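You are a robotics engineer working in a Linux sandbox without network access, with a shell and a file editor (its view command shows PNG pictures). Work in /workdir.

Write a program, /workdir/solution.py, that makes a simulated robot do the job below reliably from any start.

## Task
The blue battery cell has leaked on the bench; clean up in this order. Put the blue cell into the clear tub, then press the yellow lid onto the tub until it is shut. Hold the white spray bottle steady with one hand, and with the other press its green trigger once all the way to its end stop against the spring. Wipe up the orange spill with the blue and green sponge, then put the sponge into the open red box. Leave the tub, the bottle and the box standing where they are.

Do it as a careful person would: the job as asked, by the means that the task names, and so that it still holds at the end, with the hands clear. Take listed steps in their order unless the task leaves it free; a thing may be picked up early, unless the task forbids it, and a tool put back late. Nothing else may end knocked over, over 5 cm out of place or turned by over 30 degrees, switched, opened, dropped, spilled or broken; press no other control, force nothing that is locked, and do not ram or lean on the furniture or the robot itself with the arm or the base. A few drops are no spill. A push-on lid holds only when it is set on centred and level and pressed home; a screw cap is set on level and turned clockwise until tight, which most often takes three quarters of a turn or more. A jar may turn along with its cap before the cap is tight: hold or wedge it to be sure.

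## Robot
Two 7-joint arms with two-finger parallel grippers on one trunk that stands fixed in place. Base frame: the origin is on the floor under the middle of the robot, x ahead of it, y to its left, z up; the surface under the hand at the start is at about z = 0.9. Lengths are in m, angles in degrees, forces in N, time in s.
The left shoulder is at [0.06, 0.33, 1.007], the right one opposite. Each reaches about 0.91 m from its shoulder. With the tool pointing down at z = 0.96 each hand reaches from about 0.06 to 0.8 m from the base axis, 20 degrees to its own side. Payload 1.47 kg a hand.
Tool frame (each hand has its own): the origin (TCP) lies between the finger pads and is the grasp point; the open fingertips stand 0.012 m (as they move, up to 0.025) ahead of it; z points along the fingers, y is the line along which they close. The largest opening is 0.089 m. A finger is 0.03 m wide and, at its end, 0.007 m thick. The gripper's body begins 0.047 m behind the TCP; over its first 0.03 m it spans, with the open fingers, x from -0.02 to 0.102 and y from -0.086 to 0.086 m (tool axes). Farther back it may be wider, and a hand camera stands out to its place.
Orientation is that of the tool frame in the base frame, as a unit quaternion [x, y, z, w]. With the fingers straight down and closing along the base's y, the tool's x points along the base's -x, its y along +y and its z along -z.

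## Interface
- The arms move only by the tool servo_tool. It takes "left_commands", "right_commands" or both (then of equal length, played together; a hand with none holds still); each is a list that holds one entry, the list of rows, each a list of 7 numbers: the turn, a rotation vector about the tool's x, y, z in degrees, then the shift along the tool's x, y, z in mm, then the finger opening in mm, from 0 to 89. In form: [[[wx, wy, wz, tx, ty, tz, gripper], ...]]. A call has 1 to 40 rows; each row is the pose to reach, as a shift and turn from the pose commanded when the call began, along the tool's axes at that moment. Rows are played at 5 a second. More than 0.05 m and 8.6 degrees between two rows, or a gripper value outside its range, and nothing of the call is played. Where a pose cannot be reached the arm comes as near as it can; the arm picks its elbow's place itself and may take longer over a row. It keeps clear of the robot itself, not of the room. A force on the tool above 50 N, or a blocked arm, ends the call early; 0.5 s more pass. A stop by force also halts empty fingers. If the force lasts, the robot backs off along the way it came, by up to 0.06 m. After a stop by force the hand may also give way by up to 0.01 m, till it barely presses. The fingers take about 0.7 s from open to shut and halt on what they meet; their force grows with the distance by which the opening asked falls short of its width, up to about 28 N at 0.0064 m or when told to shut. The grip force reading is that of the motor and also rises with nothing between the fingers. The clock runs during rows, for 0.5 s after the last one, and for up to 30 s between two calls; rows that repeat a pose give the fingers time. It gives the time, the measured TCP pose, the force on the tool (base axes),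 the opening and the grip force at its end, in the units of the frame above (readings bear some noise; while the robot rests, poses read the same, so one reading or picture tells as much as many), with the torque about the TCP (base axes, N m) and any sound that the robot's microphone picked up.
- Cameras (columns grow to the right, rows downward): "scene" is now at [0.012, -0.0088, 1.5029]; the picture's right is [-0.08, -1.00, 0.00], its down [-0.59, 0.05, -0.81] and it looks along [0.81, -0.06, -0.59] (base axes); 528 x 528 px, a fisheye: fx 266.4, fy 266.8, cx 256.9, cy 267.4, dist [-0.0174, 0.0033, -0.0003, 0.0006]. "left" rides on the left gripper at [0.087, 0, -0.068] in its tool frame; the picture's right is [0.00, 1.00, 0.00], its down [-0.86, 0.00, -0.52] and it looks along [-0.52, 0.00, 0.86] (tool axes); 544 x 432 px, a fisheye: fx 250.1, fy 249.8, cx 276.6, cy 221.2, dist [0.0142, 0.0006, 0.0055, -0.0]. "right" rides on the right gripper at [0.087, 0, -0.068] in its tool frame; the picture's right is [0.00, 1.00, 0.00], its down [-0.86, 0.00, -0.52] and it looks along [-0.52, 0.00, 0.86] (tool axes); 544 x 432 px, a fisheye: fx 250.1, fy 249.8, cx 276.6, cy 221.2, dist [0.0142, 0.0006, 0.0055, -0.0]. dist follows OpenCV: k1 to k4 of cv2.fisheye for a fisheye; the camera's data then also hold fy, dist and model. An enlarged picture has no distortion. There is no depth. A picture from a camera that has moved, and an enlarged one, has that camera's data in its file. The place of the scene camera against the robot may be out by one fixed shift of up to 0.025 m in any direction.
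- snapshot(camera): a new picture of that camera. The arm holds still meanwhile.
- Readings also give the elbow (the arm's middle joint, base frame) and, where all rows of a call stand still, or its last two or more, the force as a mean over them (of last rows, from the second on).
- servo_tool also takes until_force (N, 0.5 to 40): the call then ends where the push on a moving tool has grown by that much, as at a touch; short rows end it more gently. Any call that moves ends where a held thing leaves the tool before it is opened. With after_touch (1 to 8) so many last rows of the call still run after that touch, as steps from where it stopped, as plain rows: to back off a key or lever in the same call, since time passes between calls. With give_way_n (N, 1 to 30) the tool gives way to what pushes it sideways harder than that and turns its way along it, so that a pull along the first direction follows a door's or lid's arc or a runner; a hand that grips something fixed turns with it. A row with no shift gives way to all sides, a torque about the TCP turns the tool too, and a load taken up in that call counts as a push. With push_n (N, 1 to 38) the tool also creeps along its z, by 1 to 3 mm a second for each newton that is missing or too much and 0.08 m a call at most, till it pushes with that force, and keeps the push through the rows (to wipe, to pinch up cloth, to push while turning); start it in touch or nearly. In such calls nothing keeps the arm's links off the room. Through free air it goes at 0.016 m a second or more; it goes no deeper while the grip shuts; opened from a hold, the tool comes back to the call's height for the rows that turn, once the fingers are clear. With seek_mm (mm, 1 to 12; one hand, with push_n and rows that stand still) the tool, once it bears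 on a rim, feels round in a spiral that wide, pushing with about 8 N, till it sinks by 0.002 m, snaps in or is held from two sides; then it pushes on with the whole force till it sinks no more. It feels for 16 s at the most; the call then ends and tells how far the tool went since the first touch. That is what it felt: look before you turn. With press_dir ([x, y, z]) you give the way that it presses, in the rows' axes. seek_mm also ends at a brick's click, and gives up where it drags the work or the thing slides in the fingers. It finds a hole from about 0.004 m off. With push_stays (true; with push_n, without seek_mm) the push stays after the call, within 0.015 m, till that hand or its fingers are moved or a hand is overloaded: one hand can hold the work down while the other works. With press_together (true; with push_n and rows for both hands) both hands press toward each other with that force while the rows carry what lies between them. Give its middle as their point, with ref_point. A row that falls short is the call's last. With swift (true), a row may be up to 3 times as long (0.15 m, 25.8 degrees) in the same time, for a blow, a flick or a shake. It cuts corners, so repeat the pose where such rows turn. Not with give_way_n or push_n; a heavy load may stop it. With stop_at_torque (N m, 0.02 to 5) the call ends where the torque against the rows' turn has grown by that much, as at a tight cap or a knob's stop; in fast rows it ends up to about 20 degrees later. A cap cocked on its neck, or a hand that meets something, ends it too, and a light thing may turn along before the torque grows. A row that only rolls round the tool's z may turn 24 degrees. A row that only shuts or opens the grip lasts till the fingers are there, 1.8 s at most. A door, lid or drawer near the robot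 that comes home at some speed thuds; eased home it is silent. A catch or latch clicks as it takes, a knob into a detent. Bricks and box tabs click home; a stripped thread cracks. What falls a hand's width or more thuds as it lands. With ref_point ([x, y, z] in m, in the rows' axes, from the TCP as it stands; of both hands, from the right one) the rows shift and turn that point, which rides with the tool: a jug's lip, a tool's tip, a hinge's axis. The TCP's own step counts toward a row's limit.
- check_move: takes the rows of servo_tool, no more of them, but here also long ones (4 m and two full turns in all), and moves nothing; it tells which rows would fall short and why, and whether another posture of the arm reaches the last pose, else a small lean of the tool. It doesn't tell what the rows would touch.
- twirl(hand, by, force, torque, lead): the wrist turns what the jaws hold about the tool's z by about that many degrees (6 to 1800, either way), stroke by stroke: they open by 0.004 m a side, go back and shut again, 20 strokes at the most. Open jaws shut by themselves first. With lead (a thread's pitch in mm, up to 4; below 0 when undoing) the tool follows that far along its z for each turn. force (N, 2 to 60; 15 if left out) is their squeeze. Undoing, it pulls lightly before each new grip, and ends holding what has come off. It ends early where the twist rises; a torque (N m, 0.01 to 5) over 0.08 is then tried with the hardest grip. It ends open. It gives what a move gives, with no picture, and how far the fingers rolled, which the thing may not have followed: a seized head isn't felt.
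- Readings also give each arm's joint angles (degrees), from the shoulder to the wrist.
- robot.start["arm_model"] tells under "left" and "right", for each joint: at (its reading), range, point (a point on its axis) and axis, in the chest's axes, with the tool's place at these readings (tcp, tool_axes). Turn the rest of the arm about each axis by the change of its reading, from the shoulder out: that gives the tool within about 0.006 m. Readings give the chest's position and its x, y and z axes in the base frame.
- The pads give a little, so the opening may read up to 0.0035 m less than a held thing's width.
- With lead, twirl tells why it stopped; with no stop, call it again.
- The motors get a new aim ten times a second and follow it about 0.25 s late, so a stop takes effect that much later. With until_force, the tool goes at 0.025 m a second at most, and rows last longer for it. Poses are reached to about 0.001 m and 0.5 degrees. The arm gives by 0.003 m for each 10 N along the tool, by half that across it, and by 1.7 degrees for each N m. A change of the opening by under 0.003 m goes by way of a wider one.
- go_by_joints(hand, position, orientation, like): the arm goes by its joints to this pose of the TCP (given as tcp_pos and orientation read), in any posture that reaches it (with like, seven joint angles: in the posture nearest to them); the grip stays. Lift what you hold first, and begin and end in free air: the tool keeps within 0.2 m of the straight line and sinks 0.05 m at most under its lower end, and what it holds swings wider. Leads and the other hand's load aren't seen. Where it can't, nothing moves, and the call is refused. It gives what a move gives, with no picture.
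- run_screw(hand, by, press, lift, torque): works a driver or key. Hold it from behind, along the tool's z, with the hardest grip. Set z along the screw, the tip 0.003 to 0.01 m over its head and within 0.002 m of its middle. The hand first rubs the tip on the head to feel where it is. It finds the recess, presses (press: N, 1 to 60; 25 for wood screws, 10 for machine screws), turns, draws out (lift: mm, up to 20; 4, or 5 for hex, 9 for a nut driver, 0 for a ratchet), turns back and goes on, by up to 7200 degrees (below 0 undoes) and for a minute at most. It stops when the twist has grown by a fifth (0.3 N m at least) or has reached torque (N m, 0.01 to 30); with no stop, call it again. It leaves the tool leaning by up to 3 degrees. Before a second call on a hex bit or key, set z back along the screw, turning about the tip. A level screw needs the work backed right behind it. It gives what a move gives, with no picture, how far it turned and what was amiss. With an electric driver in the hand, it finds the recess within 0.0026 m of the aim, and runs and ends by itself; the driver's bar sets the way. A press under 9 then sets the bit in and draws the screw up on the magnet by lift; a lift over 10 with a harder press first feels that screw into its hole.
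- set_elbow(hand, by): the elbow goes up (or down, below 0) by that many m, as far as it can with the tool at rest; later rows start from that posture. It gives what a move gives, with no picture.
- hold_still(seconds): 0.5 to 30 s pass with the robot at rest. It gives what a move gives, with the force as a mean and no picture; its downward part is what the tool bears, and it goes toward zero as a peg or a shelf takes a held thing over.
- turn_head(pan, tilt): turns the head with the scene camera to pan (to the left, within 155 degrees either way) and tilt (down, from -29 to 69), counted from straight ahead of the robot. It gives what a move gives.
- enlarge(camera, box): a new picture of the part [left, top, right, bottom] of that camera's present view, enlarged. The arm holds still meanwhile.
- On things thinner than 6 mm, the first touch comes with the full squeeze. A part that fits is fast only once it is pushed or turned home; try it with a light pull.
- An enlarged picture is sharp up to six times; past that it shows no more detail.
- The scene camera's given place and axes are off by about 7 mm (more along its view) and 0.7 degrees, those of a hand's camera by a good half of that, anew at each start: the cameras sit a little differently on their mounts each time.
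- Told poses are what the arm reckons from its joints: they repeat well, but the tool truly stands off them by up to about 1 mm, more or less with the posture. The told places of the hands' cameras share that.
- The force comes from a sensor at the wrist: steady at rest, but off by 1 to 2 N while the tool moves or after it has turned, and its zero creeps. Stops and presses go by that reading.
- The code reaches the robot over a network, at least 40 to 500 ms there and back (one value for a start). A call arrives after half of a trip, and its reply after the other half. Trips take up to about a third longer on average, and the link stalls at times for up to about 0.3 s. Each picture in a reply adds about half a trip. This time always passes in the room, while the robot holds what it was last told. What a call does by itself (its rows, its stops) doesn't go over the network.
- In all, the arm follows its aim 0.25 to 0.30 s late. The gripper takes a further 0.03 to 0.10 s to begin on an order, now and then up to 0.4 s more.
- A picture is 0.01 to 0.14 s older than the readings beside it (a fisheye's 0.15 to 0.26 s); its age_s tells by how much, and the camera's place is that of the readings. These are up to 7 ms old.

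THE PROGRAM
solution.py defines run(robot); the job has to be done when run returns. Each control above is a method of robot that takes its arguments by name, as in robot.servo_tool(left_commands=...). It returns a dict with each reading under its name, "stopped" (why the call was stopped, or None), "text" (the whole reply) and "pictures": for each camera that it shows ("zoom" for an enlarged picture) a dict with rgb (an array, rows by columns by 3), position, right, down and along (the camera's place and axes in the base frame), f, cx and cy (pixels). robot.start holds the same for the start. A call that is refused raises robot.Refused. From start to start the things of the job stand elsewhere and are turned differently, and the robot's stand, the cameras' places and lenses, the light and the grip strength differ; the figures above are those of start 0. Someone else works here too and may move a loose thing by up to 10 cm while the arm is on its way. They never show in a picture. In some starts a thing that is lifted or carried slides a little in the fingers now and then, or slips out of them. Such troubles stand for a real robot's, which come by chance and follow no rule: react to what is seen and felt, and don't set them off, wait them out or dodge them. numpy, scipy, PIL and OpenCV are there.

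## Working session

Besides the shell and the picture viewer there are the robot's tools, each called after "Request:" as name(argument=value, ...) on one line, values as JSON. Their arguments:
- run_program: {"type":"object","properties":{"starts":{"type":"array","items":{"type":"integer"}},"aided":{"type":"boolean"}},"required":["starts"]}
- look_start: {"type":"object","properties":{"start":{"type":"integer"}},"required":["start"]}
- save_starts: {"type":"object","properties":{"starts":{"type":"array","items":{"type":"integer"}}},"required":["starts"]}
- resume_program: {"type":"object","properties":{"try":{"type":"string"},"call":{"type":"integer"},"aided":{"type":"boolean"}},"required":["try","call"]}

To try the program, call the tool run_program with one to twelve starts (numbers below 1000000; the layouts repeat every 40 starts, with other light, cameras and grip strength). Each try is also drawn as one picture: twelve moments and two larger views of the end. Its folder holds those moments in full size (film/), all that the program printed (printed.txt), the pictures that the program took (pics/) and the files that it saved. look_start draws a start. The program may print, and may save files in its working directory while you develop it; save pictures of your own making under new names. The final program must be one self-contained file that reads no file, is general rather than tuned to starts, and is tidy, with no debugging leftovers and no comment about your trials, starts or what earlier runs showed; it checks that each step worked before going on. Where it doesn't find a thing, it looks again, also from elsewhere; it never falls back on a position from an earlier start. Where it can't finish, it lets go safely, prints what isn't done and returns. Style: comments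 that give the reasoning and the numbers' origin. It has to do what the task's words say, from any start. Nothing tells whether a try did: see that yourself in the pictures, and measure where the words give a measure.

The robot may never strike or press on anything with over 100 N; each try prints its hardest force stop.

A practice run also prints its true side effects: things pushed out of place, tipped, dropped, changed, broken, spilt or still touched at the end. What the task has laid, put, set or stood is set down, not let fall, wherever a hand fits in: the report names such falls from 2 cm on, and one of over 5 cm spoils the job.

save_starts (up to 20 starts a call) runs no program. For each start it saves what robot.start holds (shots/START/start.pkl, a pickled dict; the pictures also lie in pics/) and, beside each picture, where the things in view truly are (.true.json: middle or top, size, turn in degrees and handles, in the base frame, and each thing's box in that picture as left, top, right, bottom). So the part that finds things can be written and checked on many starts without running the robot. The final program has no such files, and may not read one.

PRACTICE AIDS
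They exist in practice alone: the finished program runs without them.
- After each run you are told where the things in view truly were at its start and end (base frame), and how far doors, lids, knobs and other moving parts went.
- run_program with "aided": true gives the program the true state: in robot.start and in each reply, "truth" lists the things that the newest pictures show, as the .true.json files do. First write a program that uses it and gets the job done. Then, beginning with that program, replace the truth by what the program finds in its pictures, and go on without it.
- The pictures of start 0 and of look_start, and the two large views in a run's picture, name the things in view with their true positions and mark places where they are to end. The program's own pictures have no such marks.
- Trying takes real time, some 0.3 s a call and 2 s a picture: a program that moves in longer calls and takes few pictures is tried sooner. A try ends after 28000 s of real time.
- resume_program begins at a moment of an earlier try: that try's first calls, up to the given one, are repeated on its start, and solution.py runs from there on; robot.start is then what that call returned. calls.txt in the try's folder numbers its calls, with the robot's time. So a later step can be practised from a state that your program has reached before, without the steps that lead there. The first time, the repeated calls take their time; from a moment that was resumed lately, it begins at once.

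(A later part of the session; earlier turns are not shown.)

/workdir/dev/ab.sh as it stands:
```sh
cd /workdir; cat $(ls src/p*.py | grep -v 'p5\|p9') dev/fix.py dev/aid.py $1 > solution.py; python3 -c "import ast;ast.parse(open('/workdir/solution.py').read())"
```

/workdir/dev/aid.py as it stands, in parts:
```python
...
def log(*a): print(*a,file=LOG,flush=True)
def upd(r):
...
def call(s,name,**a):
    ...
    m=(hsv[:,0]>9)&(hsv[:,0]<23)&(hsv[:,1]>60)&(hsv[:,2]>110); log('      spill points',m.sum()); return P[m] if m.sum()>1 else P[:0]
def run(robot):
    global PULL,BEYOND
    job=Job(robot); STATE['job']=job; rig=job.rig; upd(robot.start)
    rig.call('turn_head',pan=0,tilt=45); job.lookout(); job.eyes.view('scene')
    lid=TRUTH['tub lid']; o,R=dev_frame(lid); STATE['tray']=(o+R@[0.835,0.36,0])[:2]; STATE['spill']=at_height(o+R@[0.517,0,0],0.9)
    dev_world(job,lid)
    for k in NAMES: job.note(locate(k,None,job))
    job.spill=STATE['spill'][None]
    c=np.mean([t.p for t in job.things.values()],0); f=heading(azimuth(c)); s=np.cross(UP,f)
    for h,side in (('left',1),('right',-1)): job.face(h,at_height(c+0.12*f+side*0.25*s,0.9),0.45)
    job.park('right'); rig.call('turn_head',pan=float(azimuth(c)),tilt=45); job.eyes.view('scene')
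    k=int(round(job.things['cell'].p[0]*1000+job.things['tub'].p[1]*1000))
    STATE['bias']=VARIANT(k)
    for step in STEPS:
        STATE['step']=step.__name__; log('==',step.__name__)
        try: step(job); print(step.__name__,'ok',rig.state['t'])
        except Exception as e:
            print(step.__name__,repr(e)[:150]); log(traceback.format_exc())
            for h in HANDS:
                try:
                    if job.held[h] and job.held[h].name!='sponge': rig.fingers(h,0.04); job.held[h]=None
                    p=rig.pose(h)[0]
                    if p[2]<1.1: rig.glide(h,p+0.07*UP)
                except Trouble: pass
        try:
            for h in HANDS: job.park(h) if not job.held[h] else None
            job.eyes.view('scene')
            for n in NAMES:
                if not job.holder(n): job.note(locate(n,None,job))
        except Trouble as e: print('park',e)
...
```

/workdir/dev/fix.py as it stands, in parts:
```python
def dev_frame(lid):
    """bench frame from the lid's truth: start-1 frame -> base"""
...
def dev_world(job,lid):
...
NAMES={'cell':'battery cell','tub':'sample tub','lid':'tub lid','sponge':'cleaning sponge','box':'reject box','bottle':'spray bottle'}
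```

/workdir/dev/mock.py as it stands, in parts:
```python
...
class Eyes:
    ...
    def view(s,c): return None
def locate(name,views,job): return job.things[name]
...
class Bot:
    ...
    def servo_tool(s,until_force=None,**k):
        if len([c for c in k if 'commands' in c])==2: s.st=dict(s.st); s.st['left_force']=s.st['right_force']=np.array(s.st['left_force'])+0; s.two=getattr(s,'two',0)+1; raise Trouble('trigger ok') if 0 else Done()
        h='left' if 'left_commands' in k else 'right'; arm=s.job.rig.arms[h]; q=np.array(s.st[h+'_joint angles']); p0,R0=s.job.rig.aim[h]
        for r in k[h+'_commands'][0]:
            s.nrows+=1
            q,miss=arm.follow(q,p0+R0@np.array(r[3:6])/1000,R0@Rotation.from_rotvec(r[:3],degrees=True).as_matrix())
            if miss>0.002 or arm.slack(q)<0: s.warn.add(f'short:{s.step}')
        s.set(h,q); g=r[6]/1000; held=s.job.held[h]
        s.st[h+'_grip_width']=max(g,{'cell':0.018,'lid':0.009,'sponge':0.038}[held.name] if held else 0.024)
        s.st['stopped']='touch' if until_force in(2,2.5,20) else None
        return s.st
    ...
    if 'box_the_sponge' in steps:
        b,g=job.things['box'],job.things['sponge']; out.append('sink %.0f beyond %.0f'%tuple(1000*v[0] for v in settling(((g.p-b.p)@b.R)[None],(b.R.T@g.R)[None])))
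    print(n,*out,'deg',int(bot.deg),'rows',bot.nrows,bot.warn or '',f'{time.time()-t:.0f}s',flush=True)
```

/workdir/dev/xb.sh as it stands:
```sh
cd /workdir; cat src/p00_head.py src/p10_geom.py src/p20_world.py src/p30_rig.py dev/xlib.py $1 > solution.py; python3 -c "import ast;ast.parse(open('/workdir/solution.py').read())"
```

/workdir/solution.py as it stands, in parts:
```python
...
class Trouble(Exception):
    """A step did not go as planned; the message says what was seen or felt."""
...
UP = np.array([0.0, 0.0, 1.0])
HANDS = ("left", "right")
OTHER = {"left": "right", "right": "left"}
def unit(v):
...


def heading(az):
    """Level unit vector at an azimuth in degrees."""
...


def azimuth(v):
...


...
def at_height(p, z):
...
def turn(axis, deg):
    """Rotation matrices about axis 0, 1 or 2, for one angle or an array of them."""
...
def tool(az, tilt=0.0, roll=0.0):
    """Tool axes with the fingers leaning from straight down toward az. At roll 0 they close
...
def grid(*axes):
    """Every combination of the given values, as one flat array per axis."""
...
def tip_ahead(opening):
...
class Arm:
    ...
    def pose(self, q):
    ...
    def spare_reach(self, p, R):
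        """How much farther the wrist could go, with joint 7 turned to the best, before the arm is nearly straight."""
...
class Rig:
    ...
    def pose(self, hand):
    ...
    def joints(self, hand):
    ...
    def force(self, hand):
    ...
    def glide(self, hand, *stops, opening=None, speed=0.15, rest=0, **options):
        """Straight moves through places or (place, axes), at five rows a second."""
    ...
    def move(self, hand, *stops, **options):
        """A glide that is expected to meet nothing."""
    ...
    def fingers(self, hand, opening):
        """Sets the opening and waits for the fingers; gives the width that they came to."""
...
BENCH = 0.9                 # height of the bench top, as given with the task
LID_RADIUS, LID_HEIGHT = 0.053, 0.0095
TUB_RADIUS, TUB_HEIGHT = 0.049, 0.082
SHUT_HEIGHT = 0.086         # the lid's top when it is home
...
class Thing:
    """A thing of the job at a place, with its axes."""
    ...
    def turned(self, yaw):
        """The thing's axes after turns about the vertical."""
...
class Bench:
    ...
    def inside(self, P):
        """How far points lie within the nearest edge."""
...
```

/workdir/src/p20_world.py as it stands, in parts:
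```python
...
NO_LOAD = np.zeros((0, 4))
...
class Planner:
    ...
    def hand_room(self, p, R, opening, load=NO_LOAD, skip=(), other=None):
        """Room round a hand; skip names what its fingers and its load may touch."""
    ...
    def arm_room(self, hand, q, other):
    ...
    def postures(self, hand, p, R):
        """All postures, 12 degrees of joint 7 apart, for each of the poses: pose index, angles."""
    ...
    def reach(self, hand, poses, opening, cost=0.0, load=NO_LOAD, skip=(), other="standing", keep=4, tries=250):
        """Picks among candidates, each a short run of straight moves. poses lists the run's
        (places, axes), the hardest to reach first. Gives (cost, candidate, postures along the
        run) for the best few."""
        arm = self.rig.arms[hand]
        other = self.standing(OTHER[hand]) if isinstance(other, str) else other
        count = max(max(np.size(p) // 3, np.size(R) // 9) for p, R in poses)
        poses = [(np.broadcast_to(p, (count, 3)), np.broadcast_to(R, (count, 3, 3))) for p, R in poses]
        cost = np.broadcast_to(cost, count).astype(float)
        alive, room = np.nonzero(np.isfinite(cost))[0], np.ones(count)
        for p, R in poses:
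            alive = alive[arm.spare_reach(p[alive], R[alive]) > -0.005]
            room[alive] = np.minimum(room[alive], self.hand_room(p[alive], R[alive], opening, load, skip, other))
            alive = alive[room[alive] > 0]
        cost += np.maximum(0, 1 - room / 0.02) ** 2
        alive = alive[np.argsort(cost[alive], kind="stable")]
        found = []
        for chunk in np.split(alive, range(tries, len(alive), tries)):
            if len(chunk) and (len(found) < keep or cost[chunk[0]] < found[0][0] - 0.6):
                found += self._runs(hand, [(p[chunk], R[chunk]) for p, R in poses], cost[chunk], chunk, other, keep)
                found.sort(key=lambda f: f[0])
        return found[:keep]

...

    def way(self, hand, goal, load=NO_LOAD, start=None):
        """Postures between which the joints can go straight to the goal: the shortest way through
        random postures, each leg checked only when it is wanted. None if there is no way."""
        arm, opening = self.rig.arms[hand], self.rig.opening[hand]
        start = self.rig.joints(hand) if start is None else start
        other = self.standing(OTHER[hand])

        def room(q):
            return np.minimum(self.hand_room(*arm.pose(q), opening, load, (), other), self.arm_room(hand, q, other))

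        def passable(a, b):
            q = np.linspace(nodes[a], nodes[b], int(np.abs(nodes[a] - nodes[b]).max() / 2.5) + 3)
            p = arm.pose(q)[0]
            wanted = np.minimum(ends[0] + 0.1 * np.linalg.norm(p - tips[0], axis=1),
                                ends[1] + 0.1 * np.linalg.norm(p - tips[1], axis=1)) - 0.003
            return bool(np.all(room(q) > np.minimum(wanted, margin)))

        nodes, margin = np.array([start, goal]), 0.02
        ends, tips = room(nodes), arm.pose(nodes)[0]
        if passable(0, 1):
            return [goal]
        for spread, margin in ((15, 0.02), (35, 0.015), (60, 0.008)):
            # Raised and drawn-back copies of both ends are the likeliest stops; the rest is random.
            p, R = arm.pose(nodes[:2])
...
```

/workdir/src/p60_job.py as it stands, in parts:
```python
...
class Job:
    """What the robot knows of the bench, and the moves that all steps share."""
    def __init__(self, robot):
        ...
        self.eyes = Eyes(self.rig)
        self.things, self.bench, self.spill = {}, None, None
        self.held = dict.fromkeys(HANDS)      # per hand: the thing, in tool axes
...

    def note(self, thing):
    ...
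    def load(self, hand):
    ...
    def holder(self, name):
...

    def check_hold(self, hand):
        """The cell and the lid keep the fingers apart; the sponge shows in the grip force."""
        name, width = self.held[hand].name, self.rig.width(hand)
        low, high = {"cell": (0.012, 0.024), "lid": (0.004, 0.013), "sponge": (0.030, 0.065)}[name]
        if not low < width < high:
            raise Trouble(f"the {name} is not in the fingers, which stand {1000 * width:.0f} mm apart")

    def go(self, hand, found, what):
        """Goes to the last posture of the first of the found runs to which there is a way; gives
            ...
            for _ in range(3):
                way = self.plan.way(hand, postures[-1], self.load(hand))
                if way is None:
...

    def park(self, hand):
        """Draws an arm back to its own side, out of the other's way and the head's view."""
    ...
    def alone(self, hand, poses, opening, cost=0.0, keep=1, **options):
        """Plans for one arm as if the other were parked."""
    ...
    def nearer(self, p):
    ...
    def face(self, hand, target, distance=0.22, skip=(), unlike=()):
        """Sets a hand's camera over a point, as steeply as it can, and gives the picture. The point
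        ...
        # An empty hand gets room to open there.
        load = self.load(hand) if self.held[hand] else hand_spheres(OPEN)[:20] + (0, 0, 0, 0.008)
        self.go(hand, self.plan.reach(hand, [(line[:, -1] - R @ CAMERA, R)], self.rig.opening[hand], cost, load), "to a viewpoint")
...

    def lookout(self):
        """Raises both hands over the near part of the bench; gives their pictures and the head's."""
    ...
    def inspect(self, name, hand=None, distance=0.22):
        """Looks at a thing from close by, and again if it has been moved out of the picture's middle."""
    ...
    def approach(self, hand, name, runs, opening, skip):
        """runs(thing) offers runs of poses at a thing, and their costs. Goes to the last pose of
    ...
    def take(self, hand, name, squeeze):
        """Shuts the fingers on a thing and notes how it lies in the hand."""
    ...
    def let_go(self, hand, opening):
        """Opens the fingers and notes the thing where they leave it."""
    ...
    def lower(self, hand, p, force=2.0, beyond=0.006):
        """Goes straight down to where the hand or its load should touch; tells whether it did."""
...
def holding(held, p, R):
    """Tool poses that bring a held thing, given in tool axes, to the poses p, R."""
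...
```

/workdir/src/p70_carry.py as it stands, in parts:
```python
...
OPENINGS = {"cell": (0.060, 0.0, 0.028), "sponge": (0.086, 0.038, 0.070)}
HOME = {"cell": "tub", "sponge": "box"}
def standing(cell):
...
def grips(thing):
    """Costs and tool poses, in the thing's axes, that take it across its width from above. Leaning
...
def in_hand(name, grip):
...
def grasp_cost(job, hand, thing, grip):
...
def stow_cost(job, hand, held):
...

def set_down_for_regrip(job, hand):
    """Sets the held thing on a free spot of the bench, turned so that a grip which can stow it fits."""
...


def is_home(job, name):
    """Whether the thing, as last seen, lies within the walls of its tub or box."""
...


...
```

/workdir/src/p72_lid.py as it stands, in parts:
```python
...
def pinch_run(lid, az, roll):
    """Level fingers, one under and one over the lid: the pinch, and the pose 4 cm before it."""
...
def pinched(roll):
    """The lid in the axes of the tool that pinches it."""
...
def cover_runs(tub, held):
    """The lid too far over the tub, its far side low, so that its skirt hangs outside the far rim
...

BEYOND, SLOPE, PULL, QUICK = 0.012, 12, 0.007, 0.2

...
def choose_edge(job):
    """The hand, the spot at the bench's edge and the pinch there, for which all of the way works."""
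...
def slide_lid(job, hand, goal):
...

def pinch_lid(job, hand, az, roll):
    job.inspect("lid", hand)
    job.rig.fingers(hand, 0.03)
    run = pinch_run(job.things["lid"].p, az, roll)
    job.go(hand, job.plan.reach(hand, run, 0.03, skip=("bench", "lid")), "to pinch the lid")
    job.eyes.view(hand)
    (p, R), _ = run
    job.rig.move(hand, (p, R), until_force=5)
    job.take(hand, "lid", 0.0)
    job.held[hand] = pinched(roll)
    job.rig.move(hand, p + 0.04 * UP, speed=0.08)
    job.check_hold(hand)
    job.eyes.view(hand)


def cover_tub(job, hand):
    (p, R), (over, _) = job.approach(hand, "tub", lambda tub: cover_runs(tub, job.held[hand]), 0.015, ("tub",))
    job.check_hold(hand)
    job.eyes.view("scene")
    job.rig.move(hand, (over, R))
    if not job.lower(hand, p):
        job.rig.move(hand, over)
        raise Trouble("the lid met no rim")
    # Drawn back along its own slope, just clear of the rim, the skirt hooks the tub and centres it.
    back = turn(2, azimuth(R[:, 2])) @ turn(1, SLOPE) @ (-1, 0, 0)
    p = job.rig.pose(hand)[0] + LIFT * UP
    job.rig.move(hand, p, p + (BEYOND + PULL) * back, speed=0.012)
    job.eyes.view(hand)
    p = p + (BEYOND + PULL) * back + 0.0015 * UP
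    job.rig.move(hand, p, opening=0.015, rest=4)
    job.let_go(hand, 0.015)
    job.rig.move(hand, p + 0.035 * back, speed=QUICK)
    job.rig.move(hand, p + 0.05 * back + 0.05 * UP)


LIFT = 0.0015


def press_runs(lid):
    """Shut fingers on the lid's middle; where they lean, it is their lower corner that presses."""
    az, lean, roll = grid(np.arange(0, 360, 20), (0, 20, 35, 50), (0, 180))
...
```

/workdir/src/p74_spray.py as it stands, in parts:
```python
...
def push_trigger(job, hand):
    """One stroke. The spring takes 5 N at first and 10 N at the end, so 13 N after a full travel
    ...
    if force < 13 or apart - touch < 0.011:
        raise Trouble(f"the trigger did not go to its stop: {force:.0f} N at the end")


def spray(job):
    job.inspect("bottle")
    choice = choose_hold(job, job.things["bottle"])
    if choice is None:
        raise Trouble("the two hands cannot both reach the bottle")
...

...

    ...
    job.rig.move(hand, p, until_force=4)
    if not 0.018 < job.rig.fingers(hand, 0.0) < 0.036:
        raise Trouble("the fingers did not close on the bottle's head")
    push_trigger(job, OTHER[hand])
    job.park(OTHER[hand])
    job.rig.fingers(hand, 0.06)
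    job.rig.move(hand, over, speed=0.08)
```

```bash
cd /workdir && python3 - <<'E'
def sub(f,a,b,n=1):
    s=open(f).read(); assert a in s,(f,a); open(f,'w').write(s.replace(a,b,n))
f='src/p72_lid.py'; s=open(f).read()
a=s.index('def pinch_lid'); 
s=s[:a]+'''def pinch_lid(job, hand, az, roll):
    job.inspect("lid", hand)
    job.rig.fingers(hand, 0.03)
    run = pinch_run(job.things["lid"].p, az, roll)
    job.go(hand, job.plan.reach(hand, run, 0.03, skip=("bench", "lid")), "to pinch the lid")
    job.eyes.view(hand)
    (p, R), _ = run
    job.rig.move(hand, (p, R), until_force=5)
    job.take(hand, "lid", 0.0)
    job.held[hand] = pinched(roll)
    job.check_hold(hand)
    # Up and inward, so that it is over the bench should it slip.
    job.rig.move(hand, p + 0.015 * UP, p + 0.06 * UP + 0.02 * heading(az), speed=0.08)
    job.check_hold(hand)
    job.eyes.view(hand)


def cover_tub(job, hand):
    (p, R), (over, _) = job.approach(hand, "tub", lambda tub: cover_runs(tub, job.held[hand]), 0.015, ("tub",))
    job.check_hold(hand)
    job.rig.move(hand, (over, R))
    if not job.lower(hand, p, force=1.5):
        raise Trouble("the lid met no rim")
    # Drawn back along its own slope, just clear of the rim, the skirt hooks the tub and centres it.
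    back = turn(2, azimuth(R[:, 2])) @ turn(1, SLOPE) @ (-1, 0, 0)
    p = at_height(p, job.rig.pose(hand)[0][2] + LIFT)
    job.rig.move(hand, (p, R))
    p = p + (BEYOND + PULL) * back
    job.rig.move(hand, p, speed=0.012)
    job.eyes.view(hand)
    job.let_go(hand, 0.014)
    job.rig.move(hand, p + 0.038 * back, speed=QUICK)
    job.rig.move(hand, p + 0.05 * back + 0.05 * UP)


def press_runs(lid):
    """Shut fingers on the lid's middle; where they lean, it is their lower corner that presses."""
    az, lean, roll = grid(np.arange(0, 360, 20), (0, 20, 35, 50), (0, 180))
    R = tool(az, lean, roll)
    corner = -0.015 * np.sign(R[:, 2, 0].round(6))[:, None] * R[:, :, 0]
    p = at_height(lid.p, BENCH + SHUT_HEIGHT) - tip_ahead(0.0) * R[:, :, 2] - corner
    return [(p, R), (p + 0.06 * UP, R)], lean / 30


def press_lid(job, hand):
    """Tells whether the lid is home: it snaps at about 13 N, and one that rides on the rim stays 4 mm too high."""
    job.rig.fingers(hand, 0.0)
    (p, R), (over, _) = job.approach(hand, "lid", press_runs, 0.0, ("lid", "tub"))
    job.rig.move(hand, (over, R))
    job.lower(hand, p + 0.004 * UP, beyond=0.01)
    job.rig.glide(hand, p - 0.014 * UP, speed=0.008, until_force=22)
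    snapped = "snap" in job.rig.state["text"]
    job.rig.move(hand, p + 0.012 * UP, speed=0.05)
    home = snapped or job.lower(hand, p) and job.rig.pose(hand)[0][2] < p[2] + 0.0015
    job.rig.move(hand, over)
    return home


def nudge_runs(lid, tub):
    """A lid that rides on the rim hangs lowest where it juts out. Pushed from there with the back
    of the shut fingers, it slides till its skirt meets the tub, and drops into place."""
    out = heading(azimuth(lid.p - tub.p))
    lean, roll = grid((0, -20, 20, -40, 40), (0, 180))
    R = tool(azimuth(out) + 90, lean, roll)
    tips = at_height(tub.p, BENCH + TUB_HEIGHT - 0.012) - tip_ahead(0.0) * R[:, :, 2]
    start = tips + (np.linalg.norm((lid.p - tub.p)[:2]) + LID_RADIUS + 0.020) * out
    return [(tips + (LID_RADIUS + 0.002) * out, R), (start, R), (start + 0.05 * UP, R)], np.abs(lean) / 40


def nudge_lid(job):
    poses, cost = nudge_runs(job.things["lid"], job.things["tub"])
    costs = {hand: job.alone(hand, poses, 0.0, cost, skip=("lid", "tub")) for hand in HANDS}
    hand = min(HANDS, key=lambda h: costs[h][0][0] if costs[h] else np.inf)
    job.park(OTHER[hand])
    job.rig.fingers(hand, 0.0)
    i = job.go(hand, job.plan.reach(hand, poses, 0.0, cost, skip=("lid", "tub")), "to centre the lid")
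    end, start, over = (p[i] for p, _ in poses)
    job.rig.move(hand, start, until_force=4)
    job.rig.move(hand, end, speed=0.012)
    job.rig.move(hand, start, over)


def lid_on_tub(job):
    x, y, z = job.things["lid"].p - job.things["tub"].p
    return z > 0.06 and np.hypot(x, y) < 0.05


def shut_the_tub(job):
    if not job.holder("lid") and not lid_on_tub(job):
        job.inspect("lid")
        hand, spot, az, roll = choose_edge(job)
        slide_lid(job, hand, spot)
        pinch_lid(job, hand, az, roll)
    if job.holder("lid"):
        cover_tub(job, job.holder("lid"))
    hand = job.nearer(job.things["tub"].p)
    for _ in range(4):
        job.spot("tub", [job.inspect("lid", hand)])
        if not lid_on_tub(job):
            raise Trouble("the lid is not on the tub")
        if np.linalg.norm((job.things["lid"].p - job.things["tub"].p)[:2]) < 0.012 and press_lid(job, hand):
            return
        job.spot("tub", [job.inspect("lid", hand)])
        nudge_lid(job)
    raise Trouble("the lid does not go home")
'''
s=s.replace('BEYOND, SLOPE, PULL, QUICK = 0.012, 12, 0.007, 0.2','BEYOND, SLOPE, PULL, QUICK, LIFT = 0.012, 12, 0.007, 0.2, 0.001')
open(f,'w').write(s)

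f='src/p74_spray.py'
sub(f,'''    if not 0.018 < job.rig.fingers(hand, 0.0) < 0.036:
        raise Trouble("the fingers did not close on the bottle's head")
    push_trigger(job, OTHER[hand])
    job.park(OTHER[hand])
    job.rig.fingers(hand, 0.06)
    job.rig.move(hand, over, speed=0.08)''','''    try:
        if not 0.018 < job.rig.fingers(hand, 0.0) < 0.036:
            raise Trouble("the fingers did not close on the bottle's head")
        push_trigger(job, OTHER[hand])
        job.park(OTHER[hand])
    finally:
        job.rig.fingers(hand, 0.06)
        job.rig.glide(hand, over, speed=0.08)''')
sub(f,'''        raise Trouble(f"the trigger did not go to its stop: {force:.0f} N at the end")
''','''        raise Trouble(f"the trigger did not go to its stop: {force:.0f} N at the end")
    job.sprayed = True
''')
sub(f,'''def spray(job):
''','''def spray(job):
    if job.sprayed:      # only once, whatever went wrong afterwards
        return
''')
f='src/p60_job.py'
sub(f,'self.things, self.bench, self.spill = {}, None, None','self.things, self.bench, self.spill, self.sprayed = {}, None, None, False')
sub(f,'''    def check_hold(self, hand):
        """The cell and the lid keep the fingers apart; the sponge shows in the grip force."""
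        name, width = self.held[hand].name, self.rig.width(hand)
        low, high = {"cell": (0.012, 0.024), "lid": (0.004, 0.013), "sponge": (0.030, 0.065)}[name]
        if not low < width < high:
            raise Trouble(f"the {name} is not in the fingers, which stand {1000 * width:.0f} mm apart")
''','''    def holds(self, hand):
        """The cell and the lid keep the fingers apart; the sponge, which gives, shows as 3 to 5 N of grip force."""
        name = self.held[hand].name
        low, high = {"cell": (0.012, 0.024), "lid": (0.004, 0.013), "sponge": (0.030, 0.065)}[name]
        return low < self.rig.width(hand) < high and self.rig.state[hand + "_finger_force"] > 1.0

    def check_hold(self, hand):
        if not self.holds(hand):
            raise Trouble(f"the {self.held[hand].name} is not in the fingers")

    def back_off(self, hand):
        """Takes a hand 6 cm up or back, whichever way has more room, unless it is in the open."""
        arm, (p, R) = self.rig.arms[hand], self.rig.pose(hand)
        ways = unit([UP, -R[:, 2], UP - R[:, 2], UP + unit(arm.shoulder - p)])
        steps = p + np.array([0, 0.02, 0.04, 0.06])[:, None, None] * ways
        room = self.plan.hand_room(steps, np.broadcast_to(R, steps.shape + (3,)), self.rig.opening[hand], self.load(hand))
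        if room[0, 0] < 0.03:
            score = np.minimum(room, 0.04).sum(0) - (arm.spare_reach(steps[-1], R) < 0) * 0.03
            self.rig.glide(hand, steps[-1, score.argmax()], until_force=12)
''')
sub(f,'''                way = self.plan.way(hand, postures[-1], self.load(hand))''','''                way = self.plan.way(hand, postures[-1], self.load(hand), self.bench)''')
f='src/p20_world.py'
sub(f,'def way(self, hand, goal, load=NO_LOAD, start=None):','def way(self, hand, goal, load, bench):')
sub(f,'''each leg checked only when it is wanted. None if there is no way."""''','''each leg checked only when it is wanted. None if there is no way. A load
        stays over the bench if it can, since what falls to the floor is out of reach."""''')
sub(f,'''        start = self.rig.joints(hand) if start is None else start
        other = self.standing(OTHER[hand])

        def room(q):
            return np.minimum(self.hand_room(*arm.pose(q), opening, load, (), other), self.arm_room(hand, q, other))
''','''        other = self.standing(OTHER[hand])

        def room(q):
            p, R = arm.pose(q)
            d = np.minimum(self.hand_room(p, R, opening, load, (), other), self.arm_room(hand, q, other))
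            return np.minimum(d, bench.inside(p + R @ load[:, :3].mean(0)) / 3) if len(load) and bench and margin > 0.01 else d
''')
sub(f,'nodes, margin = np.array([start, goal]), 0.02','nodes, margin = np.array([self.rig.joints(hand), goal]), 0.02')
f='src/p60_job.py'
sub(f,'load = self.load(hand) if self.held[hand] else hand_spheres','load = self.load(hand) if self.held[hand] else hand_spheres')
open('src/p90_main.py','w').write('''
# ---------------------------------------------------------------- the whole job

STEPS = [("look over the bench", survey),
         ("put the cell into the tub", tub_the_cell),
         ("shut the tub", shut_the_tub),
         ("spray once", spray),
         ("wipe up the spill", wipe),
         ("put the sponge into the box", box_the_sponge)]


def recover(job):
    """After a mishap: notes what the hands have lost, takes them clear and looks at everything anew."""
    job.rig.call("hold_still", seconds=1.0)
    for hand in HANDS:
        if job.held[hand] and not job.holds(hand):
            job.let_go(hand, job.rig.width(hand) + 0.01)
        job.back_off(hand)
    if job.bench:
        find_things(job)


def persist(job, what, step):
    """Tries a step up to five times; every step takes up the work from where things stand."""
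    for attempt in range(5):
        try:
            if attempt:
                recover(job)
            return step(job) or True
        except Trouble as trouble:
            print(f"While trying to {what}: {trouble}")
    return False


def stand_clear(job):
    """Sets down whatever is still in a hand, and parks both."""
    for hand in HANDS:
        if job.held[hand]:
            set_down(job, hand)
        job.back_off(hand)
    for hand in HANDS:
        job.park(hand)


def run(robot):
    job = Job(robot)
    todo = list(STEPS)
    while todo and persist(job, *todo[0]):
        todo.pop(0)
    persist(job, "take the hands clear", stand_clear)
    print("Not done: " + "; ".join(what for what, _ in todo) if todo else "All done.")
''')
f='src/p70_carry.py'; s=open(f).read(); a=s.index('def set_down_for_regrip'); b=s.index('def is_home')
s=s[:a]+'''def set_down(job, hand, suits=lambda thing: True):
    """Sets the held thing on a free spot of the bench, the way up that it was taken."""
    held = job.held[hand]
    level = job.things[held.name]
    x, y, yaw = grid(np.arange(0.2, 0.7, 0.05), np.arange(-0.6, 0.61, 0.05), np.arange(0, 360, 45))
    places, axes = np.column_stack([x, y, 0 * x + level.p[2]]), level.turned(yaw)
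    room = job.plan.room(np.column_stack([places, 0 * x])[:, None], ("bench",))
    cost = np.where((room > 0.08) & (job.bench.inside(places) > 0.025), 5 * np.hypot(x - 0.45, y)
                    + np.interp(np.minimum(room, job.bench.inside(places)), (0, 0.08, 0.15), (6, 1, 0)), np.inf)
    p, R = holding(held, places, axes)
    job.park(OTHER[hand])
    runs = job.plan.reach(hand, [(p, R), (p + 0.06 * UP, R)], 0.03 if held.name == "lid" else OPENINGS[held.name][0],
                          cost, job.load(hand), (), keep=60)
    i = job.go(hand, (run for run in runs if suits(Thing(held.name, places[run[1]], axes[run[1]]))), "to a free spot")
    job.lower(hand, p[i], beyond=0.012)
    job.let_go(hand, 0.03 if held.name == "lid" else OPENINGS[held.name][0])
    job.back_off(hand)


def regrip(job, hand):
    """Sets the held thing down where a grip that can stow it fits."""
    name = job.holder(hand) or job.held[hand].name
    takers = [(cost + stow_cost(job, h, in_hand(name, grip)), h, grip) for h in HANDS for cost, grip in grips(job.things[name])]
    cost, taker, grip = min(takers, key=lambda taker: taker[0])
    if not np.isfinite(cost):
        raise Trouble(f"there is no way into the {HOME[name]}")
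    set_down(job, hand, lambda thing: grasp_cost(job, taker, thing, grip) < 2.0)


'''.replace('job.holder(hand) or ','').replace("cost, job.load(hand), (), keep=60)","cost, job.load(hand), () if held.name == \"lid\" else (\"bench\",), keep=60)")+s[b:]
s=s.replace('set_down_for_regrip(job, hand)','regrip(job, hand)')
open(f,'w').write(s)

# ---- harness
f='dev/aid.py'; s=open(f).read(); a=s.index('def run(robot)')
s=s[:a]+'''def find_things(job):
    for h in HANDS:
        if not job.held[h]: job.park(h)
    job.eyes.view('scene')
    for h in HANDS:
        if not job.held[h]: job.face(h,STATE['spill'],0.4); break
    for n in NAMES:
        if not job.holder(n): job.note(locate(n,None,job))
def survey(job):
    STATE['job']=job; rig=job.rig; upd(rig.robot.start)
    rig.call('turn_head',pan=0,tilt=45); job.lookout(); job.eyes.view('scene')
    lid=TRUTH['tub lid']; o,R=dev_frame(lid); STATE['tray']=(o+R@[0.835,0.36,0])[:2]; STATE['spill']=at_height(o+R@[0.517,0,0],0.9)
    dev_world(job,lid)
    for k in NAMES: job.note(locate(k,None,job))
    job.spill=STATE['spill'][None]
    c=np.mean([t.p for t in job.things.values()],0); f=heading(azimuth(c)); s=np.cross(UP,f)
    for h,side in (('left',1),('right',-1)): job.face(h,at_height(c+0.12*f+side*0.25*s,0.9),0.45)
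    job.park('right'); rig.call('turn_head',pan=float(azimuth(c)),tilt=45); job.eyes.view('scene')
    k=int(round(job.things['cell'].p[0]*1000+job.things['tub'].p[1]*1000))
    STATE['bias']=VARIANT(k)
def VARIANT(k):
    global QUICK
    b=np.array([[0.002,-0.002,0],[0,0.003,0],[0,-0.004,0],[0.003,0,0],[-0.003,0,0],[0.002,0.003,0]][k%6]); QUICK=[0.2,0.03][k//6%2]
    print('bias',b,'quick',QUICK); return b
'''
open(f,'w').write(s)
open('dev/tail.py','w').write('''
_persist=persist
def persist(job,what,step):
    STATE['step']=step.__name__; STATE['job']=job; log('==',step.__name__)
    def logged(job):
        try: return step(job)
        except Trouble: log(traceback.format_exc()); raise
    ok=_persist(job,what,logged)
    return ok or GO_ON
GO_ON=False
''')
open('dev/ab.sh','w').write('''cd /workdir; cat $(ls src/p*.py | grep -v 'p5\\|p9') dev/fix.py dev/aid.py src/p90_main.py dev/tail.py $1 > solution.py; python3 -c "import ast;ast.parse(open('/workdir/solution.py').read())"
''')
s=open('dev/mock.py').read()
s=s.replace("until_force in(2,2.5,20)","until_force in(1.5,2,2.5,22)").replace("        s.st['stopped']='touch'","        s.st[h+'_finger_force']=4\n        s.st['stopped']='touch'")
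s=s.replace("s.job.rig.arms[hand]","s.job.rig.arms[hand]")
s=s.replace("out.append('sink %.0f beyond %.0f'","out.append('z %.0f'%(1000*g.p[2]-900)); out.append('rest %.0f beyond %.0f'")
open('dev/mock.py','w').write(s)
E
sed -i 's/print(f"While trying to {what}: {trouble}")/print(f"While trying to {what}: {trouble}"[:200])/' /dev/null
sh dev/ab.sh; cd dev; (timeout 570 python3 mock.py 1 3 5 17 18 11 > a.txt 2>&1 &) ; timeout 570 python3 mock.py 20 25 27 34 36 2 > b.txt 2>&1; sleep 5; cat a.txt b.txt
```

```text
1 6 [shut_the_tub: the lid is not in the fingers] 10 23 6 z 49 rest 33 beyond -3 deg 2063 rows 152  21s
3 6 [shut_the_tub: the lid is not in the fingers] 10 18 6 z 59 rest 33 beyond -9 deg 1931 rows 148  14s
5 7 [shut_the_tub: the lid is not in the fingers] 9 22 6 z 57 rest 33 beyond 1 deg 2047 rows 161 {'short:survey'} 22s
17 7 [shut_the_tub: the lid is not in the fingers] 11 17 7 z 51 rest 33 beyond 1 deg 1992 rows 159  21s
18 6 [shut_the_tub: the lid is not in the fingers] 14 8 5 z 62 rest 33 beyond 1 deg 1539 rows 158  24s
11 5 [shut_the_tub: the lid is not in the fingers] 10 17 5 z 60 rest 33 beyond 2 deg 1811 rows 183  20s
20 6 [shut_the_tub: the lid is not in the fingers] 14 24 7 z 60 rest 33 beyond 1 deg 2280 rows 171  20s
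25 7 [shut_the_tub: the lid is not in the fingers] 8 14 7 z 53 rest 33 beyond 1 deg 1597 rows 180  19s
27 6 [shut_the_tub: the lid is not in the fingers] 13 17 6 z 49 rest 33 beyond 0 deg 1866 rows 196  15s
34 10 [shut_the_tub: the lid is not in the fingers] 11 18 6 z 51 rest 33 beyond 2 deg 2321 rows 184  32s
36 7 [shut_the_tub: the lid is not in the fingers] 12 20 [box_the_sponge: the sponge is not in the box] z 65 rest 33 beyond 11 deg 1923 rows 188  24s
2 7 [shut_the_tub: the lid is not in the fingers] 11 17 4 z 59 rest 33 beyond 1 deg 1892 rows 158  27ssed: couldn't edit /dev/null: not a regular file
```

```bash
cd /workdir && wc -l src/* dev/*.py
```

```text
    17 src/p00_head.py
   146 src/p10_geom.py
   246 src/p20_world.py
    96 src/p30_rig.py
    64 src/p40_things.py
    26 src/p45_bench.py
   178 src/p60_job.py
   228 src/p70_carry.py
   181 src/p72_lid.py
    99 src/p74_spray.py
    70 src/p76_wipe.py
    51 src/p90_main.py
    63 dev/aid.py
    25 dev/e1.py
    18 dev/e2.py
    47 dev/e3.py
    22 dev/e4.py
    61 dev/e5.py
    21 dev/fix.py
    27 dev/g1.py
    14 dev/h.py
    11 dev/k0.py
    19 dev/k1.py
    54 dev/lib0.py
    61 dev/mock.py
    14 dev/mont.py
    14 dev/o1.py
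    19 dev/o2.py
    21 dev/rp.py
    17 dev/spills.py
    11 dev/t.py
     8 dev/t3.py
     8 dev/t5.py
    15 dev/tab.py
    10 dev/tail.py
    11 dev/trig.py
    45 dev/xlib.py
  2038 total
```

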